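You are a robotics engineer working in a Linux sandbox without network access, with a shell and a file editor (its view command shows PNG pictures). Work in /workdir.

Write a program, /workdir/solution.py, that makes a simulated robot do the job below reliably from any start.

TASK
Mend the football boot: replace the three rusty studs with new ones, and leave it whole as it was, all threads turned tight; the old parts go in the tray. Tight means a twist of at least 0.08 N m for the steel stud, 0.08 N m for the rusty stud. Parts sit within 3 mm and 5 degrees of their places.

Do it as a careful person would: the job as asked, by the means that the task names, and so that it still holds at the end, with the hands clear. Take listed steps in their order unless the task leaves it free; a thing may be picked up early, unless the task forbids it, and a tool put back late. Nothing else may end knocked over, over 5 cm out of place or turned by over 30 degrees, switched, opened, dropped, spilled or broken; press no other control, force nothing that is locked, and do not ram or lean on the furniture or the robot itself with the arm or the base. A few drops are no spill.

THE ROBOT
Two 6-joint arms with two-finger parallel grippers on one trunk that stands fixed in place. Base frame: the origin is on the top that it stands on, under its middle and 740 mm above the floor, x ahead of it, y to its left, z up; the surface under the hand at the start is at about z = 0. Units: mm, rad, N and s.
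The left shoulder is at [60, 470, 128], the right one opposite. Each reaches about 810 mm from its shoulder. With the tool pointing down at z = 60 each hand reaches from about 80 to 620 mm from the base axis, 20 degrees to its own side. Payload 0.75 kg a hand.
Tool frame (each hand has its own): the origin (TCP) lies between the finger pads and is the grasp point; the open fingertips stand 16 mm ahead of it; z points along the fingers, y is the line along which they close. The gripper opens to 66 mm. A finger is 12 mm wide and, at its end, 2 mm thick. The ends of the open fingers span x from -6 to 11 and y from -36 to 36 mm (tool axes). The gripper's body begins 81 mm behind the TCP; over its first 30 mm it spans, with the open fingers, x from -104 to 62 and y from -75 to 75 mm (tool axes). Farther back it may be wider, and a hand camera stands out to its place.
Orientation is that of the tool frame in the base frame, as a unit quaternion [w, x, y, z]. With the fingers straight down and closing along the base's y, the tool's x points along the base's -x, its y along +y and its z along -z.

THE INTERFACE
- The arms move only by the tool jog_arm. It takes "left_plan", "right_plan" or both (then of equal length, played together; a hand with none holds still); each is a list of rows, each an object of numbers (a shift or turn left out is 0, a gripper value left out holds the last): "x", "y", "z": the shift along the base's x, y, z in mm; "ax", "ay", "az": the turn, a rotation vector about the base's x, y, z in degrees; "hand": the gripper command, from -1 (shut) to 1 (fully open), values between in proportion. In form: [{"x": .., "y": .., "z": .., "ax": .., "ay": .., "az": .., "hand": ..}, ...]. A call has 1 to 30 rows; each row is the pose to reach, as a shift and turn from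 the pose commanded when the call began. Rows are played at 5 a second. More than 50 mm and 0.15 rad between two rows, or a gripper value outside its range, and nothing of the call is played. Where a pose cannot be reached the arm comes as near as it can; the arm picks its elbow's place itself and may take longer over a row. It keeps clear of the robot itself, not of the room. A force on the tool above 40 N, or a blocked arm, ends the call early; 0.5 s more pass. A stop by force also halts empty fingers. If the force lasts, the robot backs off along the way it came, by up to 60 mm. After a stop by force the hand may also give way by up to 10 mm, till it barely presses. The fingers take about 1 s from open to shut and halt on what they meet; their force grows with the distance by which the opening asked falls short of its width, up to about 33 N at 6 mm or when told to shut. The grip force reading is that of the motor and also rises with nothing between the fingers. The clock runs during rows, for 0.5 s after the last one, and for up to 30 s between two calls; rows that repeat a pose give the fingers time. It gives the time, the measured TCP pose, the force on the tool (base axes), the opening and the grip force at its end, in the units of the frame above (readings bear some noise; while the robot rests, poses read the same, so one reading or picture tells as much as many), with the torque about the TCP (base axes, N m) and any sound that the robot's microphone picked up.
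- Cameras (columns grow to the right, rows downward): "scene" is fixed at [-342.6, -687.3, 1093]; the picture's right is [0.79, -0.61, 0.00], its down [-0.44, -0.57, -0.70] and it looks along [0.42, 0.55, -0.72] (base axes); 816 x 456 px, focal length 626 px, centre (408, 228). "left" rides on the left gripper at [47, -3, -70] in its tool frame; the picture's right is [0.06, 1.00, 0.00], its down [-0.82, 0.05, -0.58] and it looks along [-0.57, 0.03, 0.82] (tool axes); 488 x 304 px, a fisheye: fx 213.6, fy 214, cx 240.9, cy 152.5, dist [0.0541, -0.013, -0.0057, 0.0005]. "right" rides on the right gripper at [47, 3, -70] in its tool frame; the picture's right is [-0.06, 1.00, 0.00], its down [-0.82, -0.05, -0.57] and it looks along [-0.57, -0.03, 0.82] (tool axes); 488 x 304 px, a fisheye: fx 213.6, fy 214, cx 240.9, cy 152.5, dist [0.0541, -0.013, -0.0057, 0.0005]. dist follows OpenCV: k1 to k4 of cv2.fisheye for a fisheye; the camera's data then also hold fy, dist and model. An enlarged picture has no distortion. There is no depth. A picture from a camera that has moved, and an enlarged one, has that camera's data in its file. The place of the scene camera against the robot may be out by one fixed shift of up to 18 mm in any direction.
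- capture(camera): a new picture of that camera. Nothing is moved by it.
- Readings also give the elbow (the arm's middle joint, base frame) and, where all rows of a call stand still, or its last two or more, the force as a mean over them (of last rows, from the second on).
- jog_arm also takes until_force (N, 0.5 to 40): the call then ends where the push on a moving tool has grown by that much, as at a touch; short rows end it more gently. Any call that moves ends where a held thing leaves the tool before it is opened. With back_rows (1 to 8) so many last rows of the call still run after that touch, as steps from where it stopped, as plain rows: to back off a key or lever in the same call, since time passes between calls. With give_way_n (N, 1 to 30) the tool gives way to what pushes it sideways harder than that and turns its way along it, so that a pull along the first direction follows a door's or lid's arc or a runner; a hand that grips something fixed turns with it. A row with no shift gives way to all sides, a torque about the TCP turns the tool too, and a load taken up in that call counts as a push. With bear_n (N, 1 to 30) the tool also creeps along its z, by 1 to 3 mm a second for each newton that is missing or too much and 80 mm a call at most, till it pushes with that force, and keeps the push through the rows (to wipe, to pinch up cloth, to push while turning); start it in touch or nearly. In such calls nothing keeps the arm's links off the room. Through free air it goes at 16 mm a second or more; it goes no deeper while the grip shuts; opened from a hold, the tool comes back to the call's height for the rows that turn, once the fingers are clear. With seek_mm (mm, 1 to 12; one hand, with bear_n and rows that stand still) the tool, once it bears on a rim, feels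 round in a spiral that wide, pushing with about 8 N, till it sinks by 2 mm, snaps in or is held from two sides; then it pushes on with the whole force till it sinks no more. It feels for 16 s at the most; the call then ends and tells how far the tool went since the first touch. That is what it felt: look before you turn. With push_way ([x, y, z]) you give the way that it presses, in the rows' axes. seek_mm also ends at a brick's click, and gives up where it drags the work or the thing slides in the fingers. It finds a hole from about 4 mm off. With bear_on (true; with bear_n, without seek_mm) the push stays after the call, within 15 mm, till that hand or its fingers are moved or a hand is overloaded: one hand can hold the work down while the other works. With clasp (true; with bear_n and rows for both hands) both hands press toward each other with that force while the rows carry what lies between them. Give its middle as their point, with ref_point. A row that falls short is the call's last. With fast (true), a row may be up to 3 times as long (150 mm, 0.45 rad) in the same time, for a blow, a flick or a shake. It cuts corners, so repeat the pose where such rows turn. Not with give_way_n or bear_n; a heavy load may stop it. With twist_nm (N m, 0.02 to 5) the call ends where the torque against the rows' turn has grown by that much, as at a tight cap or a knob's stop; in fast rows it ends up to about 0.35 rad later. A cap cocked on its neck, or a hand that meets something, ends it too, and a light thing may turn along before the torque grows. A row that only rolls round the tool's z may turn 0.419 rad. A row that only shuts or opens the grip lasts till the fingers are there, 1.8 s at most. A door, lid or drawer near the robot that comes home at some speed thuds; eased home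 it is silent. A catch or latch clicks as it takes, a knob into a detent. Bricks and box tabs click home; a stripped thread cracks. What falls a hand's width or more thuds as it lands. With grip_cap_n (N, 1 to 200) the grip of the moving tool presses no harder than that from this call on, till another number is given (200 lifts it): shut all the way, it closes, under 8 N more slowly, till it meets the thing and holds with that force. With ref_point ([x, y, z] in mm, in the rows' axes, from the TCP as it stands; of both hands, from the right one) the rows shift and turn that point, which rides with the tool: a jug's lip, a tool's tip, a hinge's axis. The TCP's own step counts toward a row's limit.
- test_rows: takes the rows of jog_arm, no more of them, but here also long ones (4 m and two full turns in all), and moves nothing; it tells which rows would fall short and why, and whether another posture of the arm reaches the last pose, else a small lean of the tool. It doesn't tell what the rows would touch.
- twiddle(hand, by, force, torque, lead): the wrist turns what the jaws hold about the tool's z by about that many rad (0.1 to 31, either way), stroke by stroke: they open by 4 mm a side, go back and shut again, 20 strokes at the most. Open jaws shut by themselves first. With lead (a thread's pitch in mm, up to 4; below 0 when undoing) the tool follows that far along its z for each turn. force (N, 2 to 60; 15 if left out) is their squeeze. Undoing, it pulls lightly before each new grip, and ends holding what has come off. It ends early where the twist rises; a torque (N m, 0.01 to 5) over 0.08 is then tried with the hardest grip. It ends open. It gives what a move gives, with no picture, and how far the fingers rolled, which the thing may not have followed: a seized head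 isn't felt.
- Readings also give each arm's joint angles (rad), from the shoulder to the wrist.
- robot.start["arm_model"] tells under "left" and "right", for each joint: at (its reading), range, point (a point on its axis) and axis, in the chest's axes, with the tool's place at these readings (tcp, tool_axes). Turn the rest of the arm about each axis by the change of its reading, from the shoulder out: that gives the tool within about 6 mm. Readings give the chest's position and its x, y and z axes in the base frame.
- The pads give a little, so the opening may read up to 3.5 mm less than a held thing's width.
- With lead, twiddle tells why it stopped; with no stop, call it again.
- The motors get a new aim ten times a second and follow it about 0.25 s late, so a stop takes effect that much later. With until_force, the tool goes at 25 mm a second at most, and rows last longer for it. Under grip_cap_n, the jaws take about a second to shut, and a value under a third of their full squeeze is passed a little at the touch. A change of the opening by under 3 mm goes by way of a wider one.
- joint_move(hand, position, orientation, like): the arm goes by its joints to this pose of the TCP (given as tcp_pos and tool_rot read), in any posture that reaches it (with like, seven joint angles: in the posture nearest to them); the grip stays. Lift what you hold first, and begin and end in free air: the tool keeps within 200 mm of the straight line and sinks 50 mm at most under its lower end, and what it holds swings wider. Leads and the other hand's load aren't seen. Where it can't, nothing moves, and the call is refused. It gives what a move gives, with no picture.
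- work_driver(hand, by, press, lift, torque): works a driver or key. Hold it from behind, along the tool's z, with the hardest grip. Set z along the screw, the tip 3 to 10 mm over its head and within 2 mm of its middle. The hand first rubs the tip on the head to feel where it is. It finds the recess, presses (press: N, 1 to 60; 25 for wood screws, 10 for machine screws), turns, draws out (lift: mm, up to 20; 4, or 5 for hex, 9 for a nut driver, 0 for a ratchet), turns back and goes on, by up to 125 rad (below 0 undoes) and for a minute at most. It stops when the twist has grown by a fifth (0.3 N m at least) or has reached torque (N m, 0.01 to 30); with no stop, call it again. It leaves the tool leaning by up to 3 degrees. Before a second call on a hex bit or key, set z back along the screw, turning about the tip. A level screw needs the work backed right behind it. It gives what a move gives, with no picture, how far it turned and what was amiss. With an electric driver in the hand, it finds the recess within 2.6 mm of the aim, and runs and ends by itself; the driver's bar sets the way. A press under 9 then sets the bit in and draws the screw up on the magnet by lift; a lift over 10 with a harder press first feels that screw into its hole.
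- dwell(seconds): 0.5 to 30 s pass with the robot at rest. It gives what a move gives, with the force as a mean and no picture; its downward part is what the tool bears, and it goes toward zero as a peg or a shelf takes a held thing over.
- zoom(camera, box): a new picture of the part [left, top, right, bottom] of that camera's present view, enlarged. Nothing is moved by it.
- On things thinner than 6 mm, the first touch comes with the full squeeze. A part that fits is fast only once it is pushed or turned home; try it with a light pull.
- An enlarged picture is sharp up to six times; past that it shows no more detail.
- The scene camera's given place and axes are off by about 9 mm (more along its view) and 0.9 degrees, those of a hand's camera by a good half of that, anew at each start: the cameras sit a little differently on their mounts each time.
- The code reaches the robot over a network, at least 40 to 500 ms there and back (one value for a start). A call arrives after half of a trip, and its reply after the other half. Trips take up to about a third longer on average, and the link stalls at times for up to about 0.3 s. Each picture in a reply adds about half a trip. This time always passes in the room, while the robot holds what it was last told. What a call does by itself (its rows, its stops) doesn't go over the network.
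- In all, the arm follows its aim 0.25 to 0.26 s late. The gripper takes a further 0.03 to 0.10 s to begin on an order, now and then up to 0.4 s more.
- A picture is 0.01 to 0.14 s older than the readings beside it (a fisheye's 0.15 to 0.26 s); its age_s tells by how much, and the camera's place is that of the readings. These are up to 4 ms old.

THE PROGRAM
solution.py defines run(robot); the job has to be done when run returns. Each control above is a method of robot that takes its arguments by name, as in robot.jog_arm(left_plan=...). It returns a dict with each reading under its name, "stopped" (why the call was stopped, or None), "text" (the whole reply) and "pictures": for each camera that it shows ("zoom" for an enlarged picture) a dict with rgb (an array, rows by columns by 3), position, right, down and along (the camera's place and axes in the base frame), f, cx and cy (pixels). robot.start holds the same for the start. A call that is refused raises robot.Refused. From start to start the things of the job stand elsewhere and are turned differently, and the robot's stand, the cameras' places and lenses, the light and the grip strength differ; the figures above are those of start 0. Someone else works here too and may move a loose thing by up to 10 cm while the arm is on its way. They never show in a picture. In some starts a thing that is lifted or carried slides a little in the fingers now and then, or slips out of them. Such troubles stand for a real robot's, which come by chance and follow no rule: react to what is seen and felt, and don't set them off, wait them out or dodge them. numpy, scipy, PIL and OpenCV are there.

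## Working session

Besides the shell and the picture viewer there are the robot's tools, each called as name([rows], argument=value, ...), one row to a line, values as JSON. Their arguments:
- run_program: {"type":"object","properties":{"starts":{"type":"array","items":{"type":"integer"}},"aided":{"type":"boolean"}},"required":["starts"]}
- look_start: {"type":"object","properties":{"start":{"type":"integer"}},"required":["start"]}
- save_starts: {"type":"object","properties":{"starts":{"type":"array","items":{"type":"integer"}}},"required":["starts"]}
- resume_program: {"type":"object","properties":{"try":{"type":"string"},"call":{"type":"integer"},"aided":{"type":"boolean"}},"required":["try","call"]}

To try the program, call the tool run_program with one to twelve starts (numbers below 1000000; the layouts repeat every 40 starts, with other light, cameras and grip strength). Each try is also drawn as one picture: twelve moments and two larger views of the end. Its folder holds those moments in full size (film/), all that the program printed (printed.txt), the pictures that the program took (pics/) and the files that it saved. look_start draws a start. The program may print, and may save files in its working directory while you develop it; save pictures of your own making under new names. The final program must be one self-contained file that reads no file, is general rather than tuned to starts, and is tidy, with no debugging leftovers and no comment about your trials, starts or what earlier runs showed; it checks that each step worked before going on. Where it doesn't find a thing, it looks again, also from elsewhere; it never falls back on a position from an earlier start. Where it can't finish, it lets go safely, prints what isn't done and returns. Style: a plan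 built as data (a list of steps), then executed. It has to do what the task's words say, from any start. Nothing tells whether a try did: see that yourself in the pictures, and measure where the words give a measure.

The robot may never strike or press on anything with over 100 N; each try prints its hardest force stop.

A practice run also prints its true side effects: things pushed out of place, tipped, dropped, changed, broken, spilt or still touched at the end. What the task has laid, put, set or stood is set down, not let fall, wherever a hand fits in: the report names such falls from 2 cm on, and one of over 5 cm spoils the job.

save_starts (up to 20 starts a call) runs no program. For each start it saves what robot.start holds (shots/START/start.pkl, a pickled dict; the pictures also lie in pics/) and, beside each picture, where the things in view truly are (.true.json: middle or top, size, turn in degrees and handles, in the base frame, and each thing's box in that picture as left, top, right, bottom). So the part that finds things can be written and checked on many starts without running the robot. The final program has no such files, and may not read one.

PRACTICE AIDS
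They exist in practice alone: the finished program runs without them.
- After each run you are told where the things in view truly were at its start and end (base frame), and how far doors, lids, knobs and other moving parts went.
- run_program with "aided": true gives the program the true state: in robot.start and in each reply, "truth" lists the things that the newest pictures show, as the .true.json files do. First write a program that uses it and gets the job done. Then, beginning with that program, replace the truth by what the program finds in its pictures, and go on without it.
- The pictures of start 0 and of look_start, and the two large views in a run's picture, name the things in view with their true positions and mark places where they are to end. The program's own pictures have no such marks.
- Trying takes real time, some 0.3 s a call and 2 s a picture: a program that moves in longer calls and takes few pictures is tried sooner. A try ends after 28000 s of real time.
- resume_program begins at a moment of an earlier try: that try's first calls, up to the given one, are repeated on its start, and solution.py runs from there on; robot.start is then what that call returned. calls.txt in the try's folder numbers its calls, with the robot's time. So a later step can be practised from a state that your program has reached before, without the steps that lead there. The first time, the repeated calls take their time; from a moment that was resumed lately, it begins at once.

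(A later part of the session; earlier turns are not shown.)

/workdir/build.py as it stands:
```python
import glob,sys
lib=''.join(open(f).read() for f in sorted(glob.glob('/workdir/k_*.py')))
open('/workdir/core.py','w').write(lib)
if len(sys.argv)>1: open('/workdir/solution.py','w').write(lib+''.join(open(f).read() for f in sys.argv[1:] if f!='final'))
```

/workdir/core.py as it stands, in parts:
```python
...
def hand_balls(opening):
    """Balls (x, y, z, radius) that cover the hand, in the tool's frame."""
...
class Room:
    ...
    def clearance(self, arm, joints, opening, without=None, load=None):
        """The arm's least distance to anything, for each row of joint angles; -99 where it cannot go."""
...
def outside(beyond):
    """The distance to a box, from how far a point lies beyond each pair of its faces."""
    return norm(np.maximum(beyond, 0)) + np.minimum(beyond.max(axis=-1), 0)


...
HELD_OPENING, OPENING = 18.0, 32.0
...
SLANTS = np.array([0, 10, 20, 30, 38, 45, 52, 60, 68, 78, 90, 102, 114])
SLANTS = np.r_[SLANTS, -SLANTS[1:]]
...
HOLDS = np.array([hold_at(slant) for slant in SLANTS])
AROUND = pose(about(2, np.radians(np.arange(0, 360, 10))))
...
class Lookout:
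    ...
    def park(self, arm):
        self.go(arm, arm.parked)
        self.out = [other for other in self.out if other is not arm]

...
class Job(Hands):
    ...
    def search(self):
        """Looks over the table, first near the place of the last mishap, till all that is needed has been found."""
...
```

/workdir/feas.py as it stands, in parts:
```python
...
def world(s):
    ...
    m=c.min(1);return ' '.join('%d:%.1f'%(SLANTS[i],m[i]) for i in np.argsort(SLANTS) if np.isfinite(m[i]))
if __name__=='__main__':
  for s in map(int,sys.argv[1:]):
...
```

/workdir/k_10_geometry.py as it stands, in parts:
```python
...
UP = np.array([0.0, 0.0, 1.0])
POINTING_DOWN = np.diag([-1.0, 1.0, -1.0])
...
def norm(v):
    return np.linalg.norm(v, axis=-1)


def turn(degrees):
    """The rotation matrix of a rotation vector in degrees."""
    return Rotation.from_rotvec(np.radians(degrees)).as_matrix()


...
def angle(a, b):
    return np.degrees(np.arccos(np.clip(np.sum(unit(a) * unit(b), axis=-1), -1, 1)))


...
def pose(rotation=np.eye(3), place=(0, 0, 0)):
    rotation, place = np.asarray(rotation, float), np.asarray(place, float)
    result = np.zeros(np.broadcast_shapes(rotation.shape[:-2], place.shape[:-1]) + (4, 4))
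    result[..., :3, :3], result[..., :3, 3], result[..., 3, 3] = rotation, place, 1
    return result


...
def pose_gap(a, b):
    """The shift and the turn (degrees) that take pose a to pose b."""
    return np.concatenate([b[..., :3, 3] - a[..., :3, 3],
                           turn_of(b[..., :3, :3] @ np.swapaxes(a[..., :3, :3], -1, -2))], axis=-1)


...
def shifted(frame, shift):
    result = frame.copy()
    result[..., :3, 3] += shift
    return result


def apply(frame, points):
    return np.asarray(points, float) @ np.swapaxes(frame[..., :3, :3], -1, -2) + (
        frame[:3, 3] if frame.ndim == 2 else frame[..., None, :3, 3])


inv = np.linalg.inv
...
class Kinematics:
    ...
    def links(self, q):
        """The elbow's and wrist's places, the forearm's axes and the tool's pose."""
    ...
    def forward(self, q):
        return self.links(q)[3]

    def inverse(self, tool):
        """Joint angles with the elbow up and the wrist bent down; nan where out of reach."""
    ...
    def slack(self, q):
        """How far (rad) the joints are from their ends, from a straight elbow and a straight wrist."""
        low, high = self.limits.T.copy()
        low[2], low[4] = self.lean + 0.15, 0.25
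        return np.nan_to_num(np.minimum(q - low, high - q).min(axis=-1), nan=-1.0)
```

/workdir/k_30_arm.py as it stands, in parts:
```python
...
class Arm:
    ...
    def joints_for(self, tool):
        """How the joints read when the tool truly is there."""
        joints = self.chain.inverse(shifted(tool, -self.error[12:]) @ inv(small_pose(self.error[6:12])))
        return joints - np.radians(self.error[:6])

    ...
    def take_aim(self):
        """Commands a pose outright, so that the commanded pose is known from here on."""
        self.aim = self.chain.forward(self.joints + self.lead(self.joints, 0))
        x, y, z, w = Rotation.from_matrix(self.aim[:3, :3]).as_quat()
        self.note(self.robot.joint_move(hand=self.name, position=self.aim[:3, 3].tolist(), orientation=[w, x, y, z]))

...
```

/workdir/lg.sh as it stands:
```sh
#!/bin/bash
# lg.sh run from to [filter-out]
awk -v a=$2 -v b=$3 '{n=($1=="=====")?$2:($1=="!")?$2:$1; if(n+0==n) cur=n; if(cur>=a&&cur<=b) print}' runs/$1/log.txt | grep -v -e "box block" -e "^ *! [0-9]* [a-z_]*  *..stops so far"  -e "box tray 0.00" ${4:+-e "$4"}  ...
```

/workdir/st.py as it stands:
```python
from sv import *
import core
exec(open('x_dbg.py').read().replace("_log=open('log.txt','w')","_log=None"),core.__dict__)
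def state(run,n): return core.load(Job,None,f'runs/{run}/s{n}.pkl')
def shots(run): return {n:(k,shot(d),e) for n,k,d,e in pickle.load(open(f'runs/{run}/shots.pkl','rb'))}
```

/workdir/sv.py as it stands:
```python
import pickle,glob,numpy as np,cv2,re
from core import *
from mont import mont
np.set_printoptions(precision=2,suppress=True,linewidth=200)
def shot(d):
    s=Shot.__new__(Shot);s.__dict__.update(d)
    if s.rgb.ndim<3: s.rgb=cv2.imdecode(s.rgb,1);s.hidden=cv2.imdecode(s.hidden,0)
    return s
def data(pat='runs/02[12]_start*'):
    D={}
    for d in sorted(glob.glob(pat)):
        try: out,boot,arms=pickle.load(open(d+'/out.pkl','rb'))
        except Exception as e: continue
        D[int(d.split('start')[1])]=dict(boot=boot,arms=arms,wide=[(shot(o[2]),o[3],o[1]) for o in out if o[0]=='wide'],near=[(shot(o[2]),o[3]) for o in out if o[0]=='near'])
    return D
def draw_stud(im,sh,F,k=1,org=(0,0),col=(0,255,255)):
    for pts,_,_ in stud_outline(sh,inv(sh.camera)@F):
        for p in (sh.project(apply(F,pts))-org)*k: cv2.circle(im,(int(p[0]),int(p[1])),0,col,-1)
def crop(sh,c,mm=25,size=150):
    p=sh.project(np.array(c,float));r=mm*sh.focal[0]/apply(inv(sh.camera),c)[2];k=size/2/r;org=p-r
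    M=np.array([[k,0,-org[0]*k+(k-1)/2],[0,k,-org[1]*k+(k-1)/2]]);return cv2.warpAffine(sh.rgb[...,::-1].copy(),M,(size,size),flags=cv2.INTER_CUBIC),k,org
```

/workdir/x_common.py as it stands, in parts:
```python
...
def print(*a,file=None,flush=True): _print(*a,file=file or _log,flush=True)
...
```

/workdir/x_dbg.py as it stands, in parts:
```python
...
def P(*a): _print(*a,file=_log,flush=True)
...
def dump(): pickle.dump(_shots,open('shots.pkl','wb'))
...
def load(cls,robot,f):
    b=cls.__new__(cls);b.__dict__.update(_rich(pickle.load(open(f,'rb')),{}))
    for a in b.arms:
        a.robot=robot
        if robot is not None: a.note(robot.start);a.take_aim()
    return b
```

```bash
cd /workdir && cat > x_7.py <<'E'
def run(robot):
    import json
    b=Job(robot);arm=b.arms[0];out=[]
    arm.take_aim();b.park(arm)
    rng=np.random.default_rng(1)
    for i in range(260):
        r=rng.uniform(100,200);h=np.radians(rng.uniform(10,100));place=np.array([60+r*np.cos(h),-470+r*np.sin(h),rng.uniform(15,30)])
        lean=rng.choice([0,0,10,20,30,45]);ld=h+rng.uniform(-1.5,1.5)
        R=turn(lean*np.array([-np.sin(ld),np.cos(ld),0]))@turn([0,0,rng.uniform(0,360)])@POINTING_DOWN
        tool=pose(R,place);q=arm.chain.inverse(tool)
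        if not arm.chain.slack(q)>0.05: continue
        up=arm.chain.inverse(shifted(tool,120*UP))
        if not arm.chain.slack(up)>0.05: continue
        path=[arm.chain.forward(x) for x in np.linspace(arm.joints,up,5)[1:]]+[shifted(tool,k*UP) for k in (100,80,60,40,20,0)]
        rows=[dict(zip(("x","y","z","ax","ay","az"),map(float,pose_gap(arm.aim,p)))) for p in path]
        try: rep=robot.test_rows(right_plan=rows)
        except robot.Refused as e: P(i,'REF',e);continue
        P(i,place,lean,q.round(2),{k:v for k,v in rep.items() if k not in('pictures','text')} if i<3 else '',rep['text'][:600].replace('\n',' | '))
        out.append((tool,rep['text']))
    pickle.dump(out,open('out.pkl','wb'))
E
python3 build.py x_dbg.py x_7.py
```

```text
(no output)
```

run_program(starts=[13])

```text
start 13: the program ran to its end; ended at 70 s after 244 calls; force stops 0; side effects: none; picture: runs/029_start13/film.png
truly, at the start (base frame, mm): steel stud middle [219.0, 60.0, 164.0], turned -90.0 degrees; steel stud middle [306.0, 62.0, 13.0], turned -128.0 degrees; steel stud middle [184.0, -218.0, 13.0], turned -60.0 degrees; steel stud middle [268.0, -75.0, 164.0], turned -90.0 degrees; steel stud middle [218.0, -130.0, 164.0], turned -90.0 degrees; steel stud middle [139.0, -359.0, 13.0], turned 115.0 degrees; rusty stud middle [261.0, 60.0, 164.0], turned -90.0 degrees; rusty stud middle [213.0, -75.0, 164.0], turned -90.0 degrees; rusty stud middle [267.0, -130.0, 164.0], turned -90.0 degrees; scrap tray top [173.0, 245.0, 4.0], turned -112.0 degrees; leaflet middle [461.0, -205.0, 133.0], turned -73.0 degrees; tray middle [173.0, 245.0, 14.0], turned -112.0 degrees
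truly, at the end (base frame, mm): steel stud middle [219.0, 60.0, 164.0], turned -90.0 degrees; steel stud middle [306.0, 62.0, 13.0], turned -128.0 degrees; steel stud middle [184.0, -218.0, 13.0], turned -60.0 degrees; steel stud middle [268.0, -75.0, 164.0], turned -90.0 degrees; steel stud middle [218.0, -130.0, 164.0], turned -90.0 degrees; steel stud middle [139.0, -359.0, 13.0], turned 115.0 degrees; rusty stud middle [261.0, 60.0, 164.0], turned -90.0 degrees; rusty stud middle [213.0, -75.0, 164.0], turned -90.0 degrees; rusty stud middle [267.0, -130.0, 164.0], turned -90.0 degrees; scrap tray top [173.0, 245.0, 4.0], turned -112.0 degrees; leaflet middle [461.0, -205.0, 133.0], turned -73.0 degrees; tray middle [173.0, 245.0, 14.0], turned -112.0 degrees
```

```bash
cd /workdir && head -3 runs/029_start13/log.txt | cut -c1-1200; python3 - <<'E'
import pickle,re,collections
out=pickle.load(open('/workdir/runs/029_start13/out.pkl','rb'))
c=collections.Counter(re.sub(r'-?[\d.]+','N',t) for _,t in out)
for k,v in c.most_common(12): print(v,k[:500])
E
```

```text
0 [  45.4 -319.5   17.2] 30 [ 1.4 -0.   2.5  0.2  1.2 -1.3] {'stopped': None, 'every row is in reach': ''} every row is in reach
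1 [ 185.  -336.7   23.2] 45 [0.2 0.1 2.5 0.6 1.2 1.4] {'stopped': None, 'every row is in reach': ''} every row is in reach
2 [ 178.4 -371.8   26.8] 0 [ 0.7 -0.4  2.7  0.   0.8 -0.1] {'stopped': None, 'every row is in reach': ''} every row is in reach
85 every row is in reach
52 right hand would fall short: row N, N, N, N (row N: the arm would meet the robot's body; short by N mm and N rad; no clear posture reaches the last pose from here)
23 right hand would fall short: row N, N, N, N, N (row N: the arm would meet the robot's body; short by N mm and N rad; no clear posture reaches the last pose from here)
12 right hand would fall short: row N, N, N, N, N, N, N (row N: joint N at its end (N is at the shoulder); short by N mm and N rad; another posture of the arm reaches the last pose)
11 right hand would fall short: row N, N, N, N, N, N, N (row N: joint N at its end (N is at the shoulder); short by N mm and N rad; no clear posture reaches the last pose from here)
9 right hand would fall short: row N, N (row N: the arm would meet the robot's body; short by N mm and N rad; no clear posture reaches the last pose from here; it does with the tool turned by [N, N, N] rad about the base axes)
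9 right hand would fall short: row N, N, N (row N: the arm would meet the robot's body; short by N mm and N rad; no clear posture reaches the last pose from here; it does with the tool turned by [N, N, N] rad about the base axes)
7 right hand would fall short: row N, N, N (row N: the arm would meet the robot's body; short by N mm and N rad; no clear posture reaches the last pose from here)
7 right hand would fall short: row N (row N: the arm would meet the robot's body; short by N mm and N rad; no clear posture reaches the last pose from here; it does with the tool turned by [N, N, N] rad about the base axes)
7 right hand would fall short: row N, N, N, N (row N: the arm would meet the robot's body; short by N mm and N rad; no clear posture reaches the last pose from here; it does with the tool turned by [N, N, N] rad about the base axes)
6 right hand would fall short: row N, N, N, N, N, N, N, N (row N: joint N at its end (N is at the shoulder); short by N mm and N rad; another posture of the arm reaches the last pose)
5 right hand would fall short: row N, N, N, N, N, N, N (row N: joint N at its end (N is at the shoulder); short by N mm and N rad; no clear posture reaches the last pose from here; it does with the tool turned by [N, N, N] rad about the base axes)
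```

```bash
cd /workdir && cat > sc.py <<'E'
import pickle,re,collections
from feas import *
np.set_printoptions(precision=2,suppress=True)
out=pickle.load(open('/workdir/runs/029_start13/out.pkl','rb'))
arms,room,_=world(13);arm=arms[1]
D=[]
for tool,t in out:
    if 'every' in t: D+= [(shifted(tool,k*UP),0) for k in (100,80,60,40,20,0)]
    elif "robot's body" in t:
        rows=[int(x) for x in re.search(r'short: row ([\d, ]+)',t).group(1).replace(' ','').split(',')]
        if rows[0]<5: continue
        D+=[(shifted(tool,k*UP),int(5+i in rows)) for i,k in enumerate((100,80,60,40,20,0))]
T=np.array([d[0] for d in D]);y=np.array([d[1] for d in D]);q=arm.chain.inverse(T)
if __name__=='__main__':
    for tool,t in out[:40]: print(tool[:3,3],arm.chain.inverse(tool),t[28:170])
    print(len(y),y.sum())
    e,w,f,_=arm.chain.links(q)
    for nm,v in dict(q2=q[:,2],wd=norm(w-arm.chain.shoulder),tcp=norm(T[:,:3,3]-arm.chain.shoulder)).items(): print(nm,np.percentile(v[y==0],[0,5,50,95,100]),np.percentile(v[y==1],[0,5,50,95,100]))
E
python3 sc.py
```

```text
[  45.4  -319.52   17.16] [ 1.44 -0.    2.49  0.18  1.16 -1.33] 
[ 185.05 -336.71   23.24] [0.22 0.1  2.49 0.58 1.21 1.37] 
[ 178.39 -371.8    26.83] [ 0.69 -0.43  2.73  0.    0.85 -0.15] 
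[ 183.53 -403.46   18.93] [ 0.49 -0.46  2.78  0.    0.82 -1.27]  row 7, 8, 9, 10 (row 7: the arm would meet the robot's body; short by 23.0 mm and 0.0 rad; no clear posture reaches the last pose from here)
[  38.65 -323.02   29.42] [ 1.71 -0.46  2.74  0.    0.87 -0.03] 
[  45.27 -354.87   22.74] [ 1.17 -0.2   2.69  0.33  1.11 -2.96]  row 4, 5, 6, 7, 8, 9, 10 (row 4: joint 6 at its end (1 is at the shoulder); short by 9.0 mm and 0.541 rad; no clear posture reaches the last 
[ 134.61 -308.76   28.76] [ 1.15 -0.21  2.55 -0.02  0.98 -1.73] 
[ 100.28 -371.7    27.79] [ 1.18 -0.67  2.85  0.    0.96 -0.45]  row 7, 8, 9, 10 (row 7: the arm would meet the robot's body; short by 19.0 mm and 0.0 rad; no clear posture reaches the last pose from here)
[ 163.27 -317.73   22.66] [0.52 0.18 2.36 0.43 1.31 1.39] 
[  86.8  -303.82   17.87] [ 1.74 -0.    2.48 -0.31  1.13  0.74] 
[  65.72 -362.     27.92] [ 1.47  0.09  2.48  0.03  1.36 -0.27]  row 7, 8, 9, 10 (row 7: the arm would meet the robot's body; short by 13.0 mm and 0.0 rad; no clear posture reaches the last pose from here)
[  97.54 -376.55   25.8 ] [ 1.78  0.01  2.61 -0.3   1.28  0.21]  row 6, 7, 8, 9, 10 (row 6: the arm would meet the robot's body; short by 8.0 mm and 0.0 rad; no clear posture reaches the last pose from here
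[ 106.43 -357.7    27.08] [ 0.61  0.04  2.55  0.35  1.29 -2.65]  row 7, 8, 9, 10 (row 7: the arm would meet the robot's body; short by 15.0 mm and 0.0 rad; no clear posture reaches the last pose from here)
[ 186.67 -329.1    23.84] [0.25 0.11 2.47 0.6  1.21 1.9 ] 
[  78.68 -279.     28.28] [ 1.47 -0.29  2.61  0.    0.82  2.93] 
[  70.95 -349.33   15.94] [ 1.82 -0.28  2.72 -0.24  1.    0.95]  row 7, 8, 9, 10 (row 7: the arm would meet the robot's body; short by 13.0 mm and 0.0 rad; no clear posture reaches the last pose from here)
[ 167.61 -384.38   25.37] [ 0.54 -0.05  2.51  0.1   1.2   0.45]  row 7, 8, 9, 10 (row 7: the arm would meet the robot's body; short by 10.0 mm and 0.0 rad; no clear posture reaches the last pose from here)
[ 144.63 -376.32   16.59] [ 0.84 -0.51  2.82  0.    0.83 -1.56]  row 6, 7, 8, 9, 10 (row 6: the arm would meet the robot's body; short by 4.0 mm and 0.0 rad; no clear posture reaches the last pose from here
[ 122.26 -309.09   21.47] [ 1.38  0.24  2.27 -0.16  1.41  2.66] 
[ 129.25 -355.07   17.94] [ 1.8   0.02  2.65 -0.53  1.17  0.66]  row 6, 7, 8, 9, 10 (row 6: the arm would meet the robot's body; short by 14.0 mm and 0.0 rad; no clear posture reaches the last pose from her
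[ 180.46 -434.12   18.87] [ 0.6   0.14  2.46 -0.2   1.31 -0.07]  row 7, 8, 9, 10 (row 7: the arm would meet the robot's body; short by 23.0 mm and 0.0 rad; no clear posture reaches the last pose from here)
[ 152.3  -367.91   24.97] [ 0.78 -0.04  2.5   0.04  1.21 -2.93]  row 4, 5, 6, 7, 8, 9, 10 (row 4: joint 6 at its end (1 is at the shoulder); short by 5.0 mm and 0.367 rad; another posture of the arm reaches
[ 106.43 -291.99   20.48] [ 1.32 -0.29  2.64  0.    0.78  0.63] 
[  95.19 -276.     26.87] [ 1.49  0.1   2.29 -0.1   1.26  2.06] 
[ 156.84 -331.54   16.16] [ 0.95  0.07  2.39  0.01  1.2  -0.4 ] 
[ 124.08 -376.6    26.78] [ 1.42  0.06  2.53 -0.26  1.31 -1.72]  row 4, 5, 6, 7, 8, 9, 10 (row 4: joint 6 at its end (1 is at the shoulder); short by 16.0 mm and 1.536 rad; no clear posture reaches the last
[  46.3  -355.91   21.02] [ 1.69 -0.59  2.85  0.    0.89  2.65]  row 6, 7, 8, 9, 10 (row 6: the arm would meet the robot's body; short by 6.0 mm and 0.0 rad; no clear posture reaches the last pose from here
[  87.16 -360.88   17.82] [0.88 0.09 2.54 0.26 1.27 1.7 ]  row 8, 9, 10 (row 8: the arm would meet the robot's body; short by 21.0 mm and 0.0 rad; no clear posture reaches the last pose from here)
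[  41.32 -332.25   24.38] [ 1.82 -0.35  2.69 -0.1   0.96 -1.4 ]  row 4, 5, 6, 7, 8, 9, 10 (row 4: joint 6 at its end (1 is at the shoulder); short by 27.0 mm and 1.676 rad; no clear posture reaches the last
[ 111.52 -344.16   20.71] [ 1.18 -0.48  2.79  0.    0.84 -1.98]  row 4, 5, 6, 7, 8, 9, 10 (row 4: joint 6 at its end (1 is at the shoulder); short by 16.0 mm and 1.169 rad; no clear posture reaches the last
[ 119.15 -387.31   29.57] [ 1.32 -0.21  2.66 -0.2   1.19 -1.34]  row 7, 8, 9, 10 (row 7: the arm would meet the robot's body; short by 17.0 mm and 0.0 rad; no clear posture reaches the last pose from here)
[  56.94 -349.11   15.25] [ 1.6  -0.53  2.84  0.    0.83  1.6 ]  row 6, 7, 8, 9, 10 (row 6: the arm would meet the robot's body; short by 12.0 mm and 0.0 rad; no clear posture reaches the last pose from her
[  67.89 -344.03   24.09] [ 1.51 -0.55  2.81  0.    0.88 -0.77]  row 7, 8, 9, 10 (row 7: the arm would meet the robot's body; short by 23.0 mm and 0.0 rad; no clear posture reaches the last pose from here)
[ 231.98 -432.24   21.7 ] [ 0.08  0.06  2.38  0.13  1.21 -3.  ] 
[ 157.63 -413.58   23.43] [ 0.52 -0.61  2.85  0.    0.91  3.  ]  row 7, 8, 9, 10 (row 7: the arm would meet the robot's body; short by 17.0 mm and 0.0 rad; no clear posture reaches the last pose from here)
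[ 105.3  -289.47   24.03] [ 1.23 -0.18  2.54  0.11  0.93  2.52] 
[ 179.81 -433.9    29.44] [ 0.46 -0.44  2.73 -0.13  0.99 -2.79]  row 4, 5, 6, 7, 8, 9, 10 (row 4: joint 6 at its end (1 is at the shoulder); short by 4.0 mm and 0.384 rad; no clear posture reaches the last 
[  48.53 -354.71   17.32] [ 1.18 -0.16  2.68  0.31  1.1   2.74]  row 6, 7, 8, 9, 10 (row 6: the arm would meet the robot's body; short by 19.0 mm and 0.0 rad; no clear posture reaches the last pose from her
[ 178.28 -422.04   15.69] [ 0.06 -0.25  2.7   0.25  0.99 -1.32]  row 7, 8, 9, 10 (row 7: the arm would meet the robot's body; short by 15.0 mm and 0.0 rad; no clear posture reaches the last pose from here)
[ 157.57 -351.24   29.36] [ 0.88 -0.44  2.72  0.    0.86  2.95] 
1242 459
q2 [2.06 2.21 2.48 2.64 2.74] [2.32 2.45 2.65 2.81 2.89]
wd [179.6  208.21 252.63 323.92 360.92] [135.55 158.69 204.08 259.29 296.02]
tcp [100.16 113.06 178.81 213.13 226.76] [102.14 110.82 148.57 184.11 202.83]
```

```bash
cd /workdir && cat > t10.py <<'E'
from sc import *
import matplotlib;matplotlib.use('Agg');import matplotlib.pyplot as plt
f,ax=plt.subplots(2,2,figsize=(13,11));ax=ax.ravel()
S=arm.chain.shoulder*[1,1,0]
tips=apply(T,[[3,33,16],[3,-33,16]])-S;r=norm(tips[...,:2]);k=r.argmin(1);tip=tips[np.arange(len(k)),k]
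c=np.where(y,'r','g')
P=T[:,:3,3]-S
ax[0].scatter(norm(P[:,:2]),P[:,2],c=c,s=6);ax[1].scatter(norm(tip[:,:2]),tip[:,2],c=c,s=6)
lo=P[:,2]<55
ax[2].scatter(P[lo,0],P[lo,1],c=c[lo],s=9);ax[3].scatter(tip[lo,0],tip[lo,1],c=c[lo],s=9)
for a in ax:a.grid()
plt.tight_layout();plt.savefig('v/a.png',dpi=80)
E
python3 t10.py 2>&1 | tail -3
```

```text
    import matplotlib;matplotlib.use('Agg');import matplotlib.pyplot as plt
    ^^^^^^^^^^^^^^^^^
ModuleNotFoundError: No module named 'matplotlib'
```

```bash
cd /workdir && cat > plot.py <<'E'
import numpy as np,cv2
def scatter(x,y,cols,size=480,grid=20):
    x,y=np.asarray(x),np.asarray(y);lo=np.array([x.min(),y.min()])-5;hi=np.array([x.max(),y.max()])+5;k=size/(hi-lo).max();im=np.full((size,size,3),255,np.uint8)
    f=lambda a,b:(int((a-lo[0])*k),int(size-(b-lo[1])*k))
    for g in np.arange(np.ceil(lo[0]/grid)*grid,hi[0],grid): cv2.line(im,f(g,lo[1]),f(g,hi[1]),(220,220,220));cv2.putText(im,'%d'%g,f(g,lo[1]+1),0,.3,(0,0,0))
    for g in np.arange(np.ceil(lo[1]/grid)*grid,hi[1],grid): cv2.line(im,f(lo[0],g),f(hi[0],g),(220,220,220));cv2.putText(im,'%d'%g,f(lo[0],g),0,.3,(0,0,0))
    for a,b,c in zip(x,y,cols): cv2.circle(im,f(a,b),2,(0,0,255) if c else (0,160,0),-1)
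    return im
E
cat > t10.py <<'E'
from sc import *
from plot import scatter
S=arm.chain.shoulder*[1,1,0]
tips=apply(T,[[3,33,16],[3,-33,16]])-S;r=norm(tips[...,:2]);k=r.argmin(1);tip=tips[np.arange(len(k)),k]
P=T[:,:3,3]-S
lo=P[:,2]<55
cv2.imwrite('v/a.png',np.vstack([np.hstack([scatter(norm(P[:,:2]),P[:,2],y),scatter(norm(tip[:,:2]),tip[:,2],y)]),np.hstack([scatter(P[lo,0],P[lo,1],y[lo]),scatter(tip[lo,0],tip[lo,1],y[lo])])]))
E
python3 t10.py 2>&1 | tail -3
```

```text
(no output)
```

View /workdir/v/a.png

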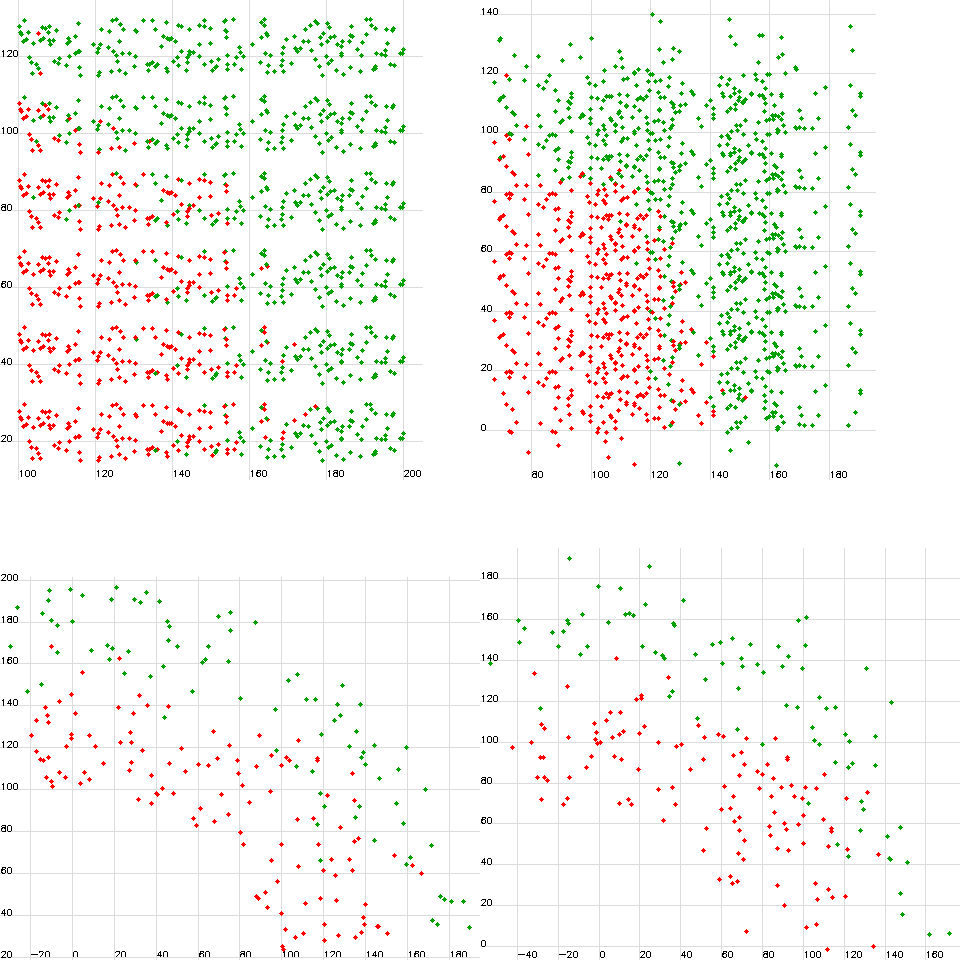

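```bash
cd /workdir && cat > t10.py <<'E'
from sc import *
from plot import scatter
S=arm.chain.shoulder*[1,1,0]
for op in (66,50,32):
  B=hand_balls(op)[11:];P=apply(T,B[:,:3])-S;r=norm(P[...,:2])
  best=[]
  for R in range(60,125,4):
    for H in range(20,100,4):
        d=(outside(np.stack([r-R,P[...,2]-H],-1))-B[:,3]).min(1)
        o=np.argsort(d);err=np.cumsum(y[o]==0)+(y.sum()-np.cumsum(y[o]));k=err.argmin();best.append((err[k],R,H,d[o][k].round(1)))
  print(op,sorted(best)[:5])
# box with capsule fingers
from scipy.optimize import differential_evolution
def dist(x):
    R,H,cy,z0,z1,cx,yy,rad=x
    pts=np.array([[cx+rad*t*0,s*(cy+(yy-cy)*t),z0+(z1-z0)*t] for s in(-1,1) for t in np.linspace(0,1,6)])
    P=apply(T,pts)-S
    return outside(np.stack([norm(P[...,:2])-R,P[...,2]-H],-1)).min(1)-rad
f=lambda x:np.logaddexp(0,dist(x)*(2*y-1)/1.5).sum()
r=differential_evolution(f,[(60,125),(10,100),(0,50),(-20,20),(-90,-20),(-10,20),(0,70),(5,60)],seed=0,maxiter=80,tol=1e-3);print(r.x,r.fun,((dist(r.x)<0)!=y).sum())
d=dist(r.x);bad=(d<0)!=y
print(np.c_[T[bad][:,:3,3]-S,d[bad],y[bad],angle(-T[bad][:,:3,2],UP)][:30])
E
python3 t10.py 2>&1 | tail -43
```

```text
66 [(np.int64(42), 108, 80, np.float64(5.1)), (np.int64(42), 112, 80, np.float64(2.2)), (np.int64(42), 116, 84, np.float64(-1.8)), (np.int64(42), 120, 88, np.float64(-5.8)), (np.int64(42), 124, 92, np.float64(-9.8))]
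50 [(np.int64(59), 108, 76, np.float64(8.0)), (np.int64(59), 120, 88, np.float64(-4.5)), (np.int64(59), 124, 92, np.float64(-8.5)), (np.int64(60), 116, 84, np.float64(-0.5)), (np.int64(61), 104, 72, np.float64(11.7))]
32 [(np.int64(81), 76, 36, np.float64(59.0)), (np.int64(81), 84, 40, np.float64(51.0)), (np.int64(82), 76, 32, np.float64(61.5)), (np.int64(82), 80, 36, np.float64(56.0)), (np.int64(82), 88, 44, np.float64(45.7))]
[ 95.38  71.11  31.53  -2.   -43.18   2.48  48.3   34.04] 173.43261904012493 57
[[-14.5  150.38  57.16  -0.9    0.    30.  ]
 [-14.5  150.38  37.16  -1.1    0.    30.  ]
 [-14.5  150.38  17.16  -1.1    0.    30.  ]
 [123.63  66.44  98.93  -0.94   0.     0.  ]
 [107.71  85.52  85.37   0.55   1.    30.  ]
 [120.56  35.78  98.87  -0.19   0.    45.  ]
 [ 27.26 109.02  77.82  -3.26   0.    45.  ]
 [ 59.25  82.59  89.57   0.69   1.    30.  ]
 [ 63.73 161.95  24.1   -3.73   0.     0.  ]
 [153.97  68.63  40.78   3.63   1.     0.  ]
 [153.97  68.63  20.78   1.37   1.     0.  ]
 [ 80.43  79.69  80.09  -7.54   0.    45.  ]
 [ 40.43  97.76 115.7    0.48   1.    45.  ]
 [162.64  63.64  27.1   14.72   1.     0.  ]
 [134.65  75.05  86.68   3.1    1.    10.  ]
 [-11.83 135.12  67.19  -0.69   0.    45.  ]
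 [ -6.29 142.07  67.84  -4.05   0.     0.  ]
 [ -6.29 142.07  47.84  -6.73   0.     0.  ]
 [ -0.54 145.54  81.29   3.49   1.    45.  ]
 [  1.44 136.2   38.11   7.08   1.     0.  ]
 [  1.44 136.2   18.11   7.08   1.     0.  ]
 [ 92.96  43.43 106.24   7.33   1.    30.  ]
 [146.25  34.68  16.54   4.19   1.    20.  ]
 [ 87.8   48.73 106.4    3.29   1.    20.  ]
 [ 35.79 140.02  81.46  -8.88   0.    10.  ]
 [125.7   58.8   56.13  -1.66   0.    45.  ]
 [ 99.75  41.04 106.25   9.22   1.    20.  ]
 [ 22.56 162.6   41.01  -1.67   0.     0.  ]
 [166.69  59.91  29.19   0.15   1.     0.  ]
 [  8.36 104.92 126.13  26.9    1.    45.  ]]
```

```bash
cd /workdir && for s in 31 2 22; do echo "## $s"; grep -n -e "=====" -e TROUBLE -e " plan " runs/028_start$s/log.txt | cut -d: -f2- | cut -c1-150 | grep -B2 -A3 TROUBLE; done
```

```text
## 31
===== 266 t494 r step lay_in_tray l
===== 284 t518 r step pick l [342.   1.  13.] 0
287 t526 r TROUBLE a stud is not where it was
294 t533 r plan pick r [ 289. -112.   11.] -90; put_in r 1; screw_in r 1; pick r [ 137. -118.   13.] 0; put_in r 2; screw_in l 2
===== 294 t533 r step pick r [ 289. -112.   11.] -90
===== 309 t560 r step put_in r 1
## 2
===== 209 t363 r step unscrew l 5
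===== 253 t449 r step lay_in_tray l
269 t465 r TROUBLE the stud does not show in the tray
275 t469 r plan pick r [ 122. -164.   12.] 0; put_in r 1; screw_in r 1; pick l [133. -75.  14.] -10; put_in l 5; screw_in l 5; pick r [ 184. -382.   1
===== 275 t469 r step pick r [ 122. -164.   12.] 0
===== 286 t490 r step put_in r 1
--
===== 395 t651 r step screw_in l 5
===== 459 t750 r step pick r [ 184. -382.   14.] 0
475 t768 r TROUBLE the fingers missed the stud
482 t774 r plan pick r [ 182. -384.   14.] 0; put_in r 2; screw_in r 2
===== 482 t774 r step pick r [ 182. -384.   14.] 0
497 t792 r TROUBLE the fingers missed the stud
503 t797 r plan pick r [ 182. -383.   14.] 0; put_in r 2; screw_in r 2
===== 503 t797 r step pick r [ 182. -383.   14.] 0
===== 513 t810 r step put_in r 2
## 22
===== 49 t95 r step unscrew r 1
===== 86 t182 r step lay_in_tray r
89 t185 r TROUBLE there is no room for the hand
90 t187 r plan put_in r 1; pick l [272. -30. 164.] -10; lay_in_tray l; unscrew l 2; lay_in_tray l; unscrew l 5; lay_in_tray l; pick r [130.  54.  14.]
===== 90 t187 r step put_in r 1
===== 106 t215 r step pick l [272. -30. 169.] -10
```

```bash
cd /workdir && ./lg.sh 028_start31 284 296; tail -n 12 runs/028_start31/log.txt | cut -c1-170; echo; ./lg.sh 028_start2 253 275;  ./lg.sh 028_start2 459 513 wide; echo; ./lg.sh 028_start22 35 52 ;./lg.sh 028_start22 86 91
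```

```text
284 t518 l stud #55 0.84 [363.9 285.9 17.3] tilt 0.0 [('r', [367, 291, 17], 172, 0)]
===== 284 t518 r step pick l [342. 1. 13.] 0
287 t526 l stud #56 0.10 [340.9 3.1 12.3] tilt 0.1 []
287 t526 r TROUBLE a stud is not where it was
291 t533 l wide #57
291 t533 l box tray 0.58 [350.6 323.7 -2.1]
292 t533 l stud #58 0.90 [349.5 94.3 10.1] tilt 89.9 [('s', [353, 99, 10], -2, 90)]
293 t533 l stud #59 0.55 [372. 261.8 9.8] tilt 114.0 []
294 t533 l stud #60 0.54 [340.8 246.8 10.1] tilt 90.0 []
294 t533 r plan pick r [ 289. -112. 11.] -90; put_in r 1; screw_in r 1; pick r [ 137. -118. 13.] 0; put_in r 2; screw_in l 2
===== 294 t533 r step pick r [ 289. -112. 11.] -90
417 t729 r at pressed [ 0.2 -0.3 -0.2] q7 1.22 w 17.4 F [1.  3.8 5. ] Mz -0.03 [('s', [213.0, 25.0, 169.0], 109.0, 0)]
420 t732 r yield [0.1 0.3 0.2]
420 t732 r off [ 0.3 -0.2 -0.5]
422 t734 r at released [0. 0. 0.] q7 1.22 w 32.6 F [ 0.5  0.7 -0.3] Mz 0.01 [('s', [213.0, 25.0, 169.0], 108.0, 0)]
===== 423 t736 r step screw_in l 2
428 t747 l fix #78 0.90 [-0.  -0.8  0.1  0.1 -0.  -0. ] [0.61, 0.36, 0.33, 0.13, 0.24, 0.07]
478 t835 l at rolled [-0.2 -0.8 -2.4] q7 -1.50 w 17.6 F [ 0.4 -0.1  0.5] Mz 0.09 [('s', [213.0, 25.0, 164.0], 125.0, 0)]
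484 t845 l at rolled [3.2 1.  2. ] q7 1.84 w 17.8 F [ 2.  -2.7 -0.5] Mz -0.20 [('s', [213.0, 25.0, 164.0], 109.0, 0)]
488 t849 l fix #79 0.82 [-0.  -0.  -0.2  0.  -0.1  0.1] [0.94, 0.77, 0.61, 0.26, 0.37, 0.15]
489 t849 l stud #80 0.94 [207.6  21.3 164.5] tilt 0.1 [('s', [213.0, 25.0, 164.0], 109.0, 0)]
489 t849 l height [-0.2 -0.1  0.4]
489 t849 r plan 

253 t449 l held #44 0.87 [262.1 113.2 198.8] tilt 0.1 band [ 0.5 -0.1 10.2] slant -0.8 side -0.4 [('r', [261, 110, 199], -7, 1)]
===== 253 t449 r step lay_in_tray l
255 t452 l wide #45
255 t452 l box tray 0.84 [245.7 290.8 1.8]
256 t452 l stud #46 0.79 [250. 287.3 17.1] tilt 0.0 [('r', [249, 285, 17], 116, 0)]
257 t452 l stud #47 0.83 [252.2 322.8 17.5] tilt 0.0 [('r', [251, 321, 17], -54, 0)]
258 t452 l held #48 0.85 [229.8 316.6 246.5] tilt 9.2 band [ 0.6 -0.1 10.1] slant -0.8 side -0.4 [('r', [228, 314, 246], 14, 10)]
260 t457 l wide #49
260 t457 l traycheck 76 1 109 0
262 t460 l at laid [ 0.4 -0.8 -0.7] w 17.8 F [ 1. -2.6 1.4] Mz 0.04 [('r', [243, 253, 17], -16, 16)]
264 t462 l at released [0. 0. 0.] w 32.7 F [ 1.5 0.2 -0.1] Mz -0.01 []
267 t465 l wide #50
267 t465 l box tray 0.66 [246.8 289. 1.7]
268 t465 l stud #51 0.91 [216.8 307.4 14.2] tilt 114.0 [('r', [218, 305, 14], -129, 114)]
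269 t465 l stud #52 0.70 [252. 338.7 13.5] tilt 90.0 [('r', [252, 334, 16], -31, 63)]
269 t465 r TROUBLE the stud does not show in the tray
272 t469 l wide #53
272 t469 l box tray 0.65 [248.1 288.4 -2. ]
273 t469 l stud #54 0.78 [276.6 310.4 12.7] tilt 114.0 [('r', [277, 307, 14], 145, 114)]
274 t469 l stud #55 0.89 [217.4 308.3 13.6] tilt 114.0 [('r', [218, 305, 14], -129, 114)]
275 t469 l stud #56 0.72 [251.9 337.2 15. ] tilt 90.0 [('r', [252, 334, 16], -31, 63)]
275 t469 r plan pick r [ 122. -164. 12.] 0; put_in r 1; screw_in r 1; pick l [133. -75. 14.] -10; put_in l 5; screw_in l 5; pick r [ 184. -382. 14.] 0; put_in r 2; screw_in r 
===== 275 t469 r step pick r [ 122. -164. 12.] 0
459 t750 l stud #76 0.93 [261.5 112.6 164. ] tilt 0.2 [('s', [261, 110, 164], -98, 0)]
459 t750 l height [-0.1 -0.2 -0.2]
===== 459 t750 r step pick r [ 184. -382. 14.] 0
463 t758 r stud #77 0.95 [ 181.6 -383.1 13.8] tilt 0.2 [('s', [183, -385, 13], 41, 0)]
465 t759 r stud #78 0.96 [ 182. -382.8 14.5] tilt 0.2 [('s', [183, -385, 13], 41, 0)]
474 t767 r at before grip [ 4.4 0.5 34.1] w 32.3 F [0.2 0. 0.4] Mz 0.03 [('s', [183, -385, 13], 41, 0)]
475 t768 r at gripped [0. 0. 0.] w 0.0 F [0.9 0.4 1.7] Mz 0.00 [('s', [183, -385, 13], 41, 0)]
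475 t768 r TROUBLE the fingers missed the stud
481 t774 r stud #80 0.33 [ 97.1 -562.2 9.8] tilt 114.0 []
482 t774 r stud #81 0.93 [ 182.4 -383.7 14.1] tilt 0.0 [('s', [183, -385, 13], 41, 0)]
482 t774 r plan pick r [ 182. -384. 14.] 0; put_in r 2; screw_in r 2
===== 482 t774 r step pick r [ 182. -384. 14.] 0
485 t781 r stud #82 0.93 [ 181.9 -383.3 14. ] tilt 0.0 [('s', [183, -385, 13], 41, 0)]
487 t783 r stud #83 0.92 [ 182.5 -382.9 14.6] tilt 0.1 [('s', [183, -385, 13], 41, 0)]
496 t791 r at before grip [-0.9 -1.5 31.4] w 32.0 F [1.7 0.5 0.4] Mz 0.03 [('s', [183, -385, 13], 41, 0)]
497 t792 r at gripped [0. 0. 0.] w 0.0 F [ 0.3 -0.4 0.9] Mz -0.02 [('s', [183, -385, 13], 41, 0)]
497 t792 r TROUBLE the fingers missed the stud
502 t797 r stud #85 0.34 [ 76.3 -562. 9.7] tilt 114.0 []
503 t797 r stud #86 0.93 [ 182. -383.3 13.8] tilt 0.0 [('s', [183, -385, 13], 41, 0)]
503 t797 r plan pick r [ 182. -383. 14.] 0; put_in r 2; screw_in r 2
===== 503 t797 r step pick r [ 182. -383. 14.] 0
506 t804 r stud #87 0.94 [ 181.8 -383.4 13.8] tilt 0.1 [('s', [183, -385, 13], 41, 0)]
508 t805 r stud #88 0.93 [ 182. -382.7 14.2] tilt 0.1 [('s', [183, -385, 13], 41, 0)]
509 t807 r at before grip [-0.1 0. 0.4] w 31.8 F [ 1.1 -0.4 2.4] Mz 0.05 [('s', [183, -385, 13], 41, 0)]
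511 t809 r at pulled [-0.4 -1. 9. ] w 17.6 F [-0.4 -0.4 -2.3] Mz -0.02 [('s', [183, -387, 22], 41, 0)]
513 t810 r held #89 0.82 [ 181.9 -383.5 43.2] tilt 0.0 band [ 0.2 -0.2 11.2] slant 0.0 side 0.1 [('s', [183, -386, 43], 41, 0)]
===== 513 t810 r step put_in r 2

35 t66 l wide #12
35 t66 l box tray 0.68 [148.6 276.8 -5.2]
36 t66 l stud #13 0.93 [307.6 -35.5 12.7] tilt 0.0 [('s', [304, -39, 13], 47, 0)]
41 t84 r wide #14
41 t84 r box tray 0.21 [147.3 273.3 -0.9]
43 t86 r wide #15
43 t86 r box tray 0.15 [125.7 258.9 0. ]
45 t90 r wide #16
47 t93 r wide #17
49 t95 r wide #18
49 t95 r plan unscrew r 1; lay_in_tray r; unscrew l 2; lay_in_tray l; unscrew l 5; lay_in_tray l; pick l [130. 54. 14.] 0; put_in l 2; screw_in l 2; pick l [177. 98. 11.] -78;
===== 49 t95 r step unscrew r 1
86 t182 r held #20 0.82 [270.5 -29.3 196.4] tilt 0.1 band [ 1.3 -0.3 11.1] slant -0.3 side 0.0 [('r', [267, -30, 197], -10, 1)]
===== 86 t182 r step lay_in_tray r
88 t185 r wide #21
88 t185 r box tray 0.81 [153. 276.9 -3.1]
89 t185 r held #22 0.84 [133.8 152. 238.3] tilt 34.2 band [ 1.5 -0.3 10.8] slant -0.3 side -0.0 [('r', [129, 151, 237], 11, 34)]
89 t185 r TROUBLE there is no room for the hand
90 t187 r plan put_in r 1; pick l [272. -30. 164.] -10; lay_in_tray l; unscrew l 2; lay_in_tray l; unscrew l 5; lay_in_tray l; pick r [130. 54. 14.] 0; put_in r 1; screw_in r 
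===== 90 t187 r step put_in r 1
```

```bash
cd /workdir && cat > t10.py <<'E'
from st import *
np.set_printoptions(precision=1,suppress=True)
b=state('028_start31',423);room=b.room
s=[x for x in room.studs if x.socket is None and not x.rusty][0];print(s.frame,s.middle,room.leaflet,room.tray,room.boot)
for arm in b.arms:
    tools=s.frame@AROUND@inv(HOLDS)[:,None]
    g=room.clearance(arm,arm.joints_for(tools.reshape(-1,4,4)),OPENING,s).reshape(tools.shape[:2])
    print(arm.name,[(SLANTS[k],g[k].max().round(1)) for k in range(len(SLANTS)) if g[k].max()>-20])
E
python3 t10.py
```

```text
[[  0.   -1.    0.  348.9]
 [  0.    0.    1.   81.3]
 [ -1.   -0.    0.   10. ]
 [  0.    0.    0.    1. ]] [349.5  94.3  10.1] [[   1.    -0.1    0.   393.5]
 [   0.1    1.     0.  -102.8]
 [   0.     0.     1.     0. ]
 [   0.     0.     0.     1. ]] [[ -0.4  -0.9   0.  350.6]
 [  0.9  -0.4   0.  323.7]
 [  0.    0.    1.    0. ]
 [  0.    0.    0.    1. ]] [[  1.    0.    0.  234.8]
 [ -0.    1.   -0.   61.2]
 [ -0.    0.    1.    0. ]
 [  0.    0.    0.    1. ]]
right [(np.int64(102), np.float64(-3.2)), (np.int64(114), np.float64(-8.4)), (np.int64(-102), np.float64(-4.0)), (np.int64(-114), np.float64(-10.6))]
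left [(np.int64(38), np.float64(-15.5)), (np.int64(45), np.float64(-10.5)), (np.int64(52), np.float64(-4.9)), (np.int64(60), np.float64(-4.6)), (np.int64(68), np.float64(-6.8)), (np.int64(78), np.float64(-8.7)), (np.int64(90), np.float64(-4.5)), (np.int64(102), np.float64(-3.2)), (np.int64(114), np.float64(-8.4)), (np.int64(-20), np.float64(-16.6)), (np.int64(-30), np.float64(-2.2)), (np.int64(-38), np.float64(-3.1)), (np.int64(-45), np.float64(-4.8)), (np.int64(-52), np.float64(-4.4)), (np.int64(-60), np.float64(-4.8)), (np.int64(-68), np.float64(-6.9)), (np.int64(-78), np.float64(-7.5)), (np.int64(-90), np.float64(-3.7)), (np.int64(-102), np.float64(-4.0)), (np.int64(-114), np.float64(-10.6))]
```

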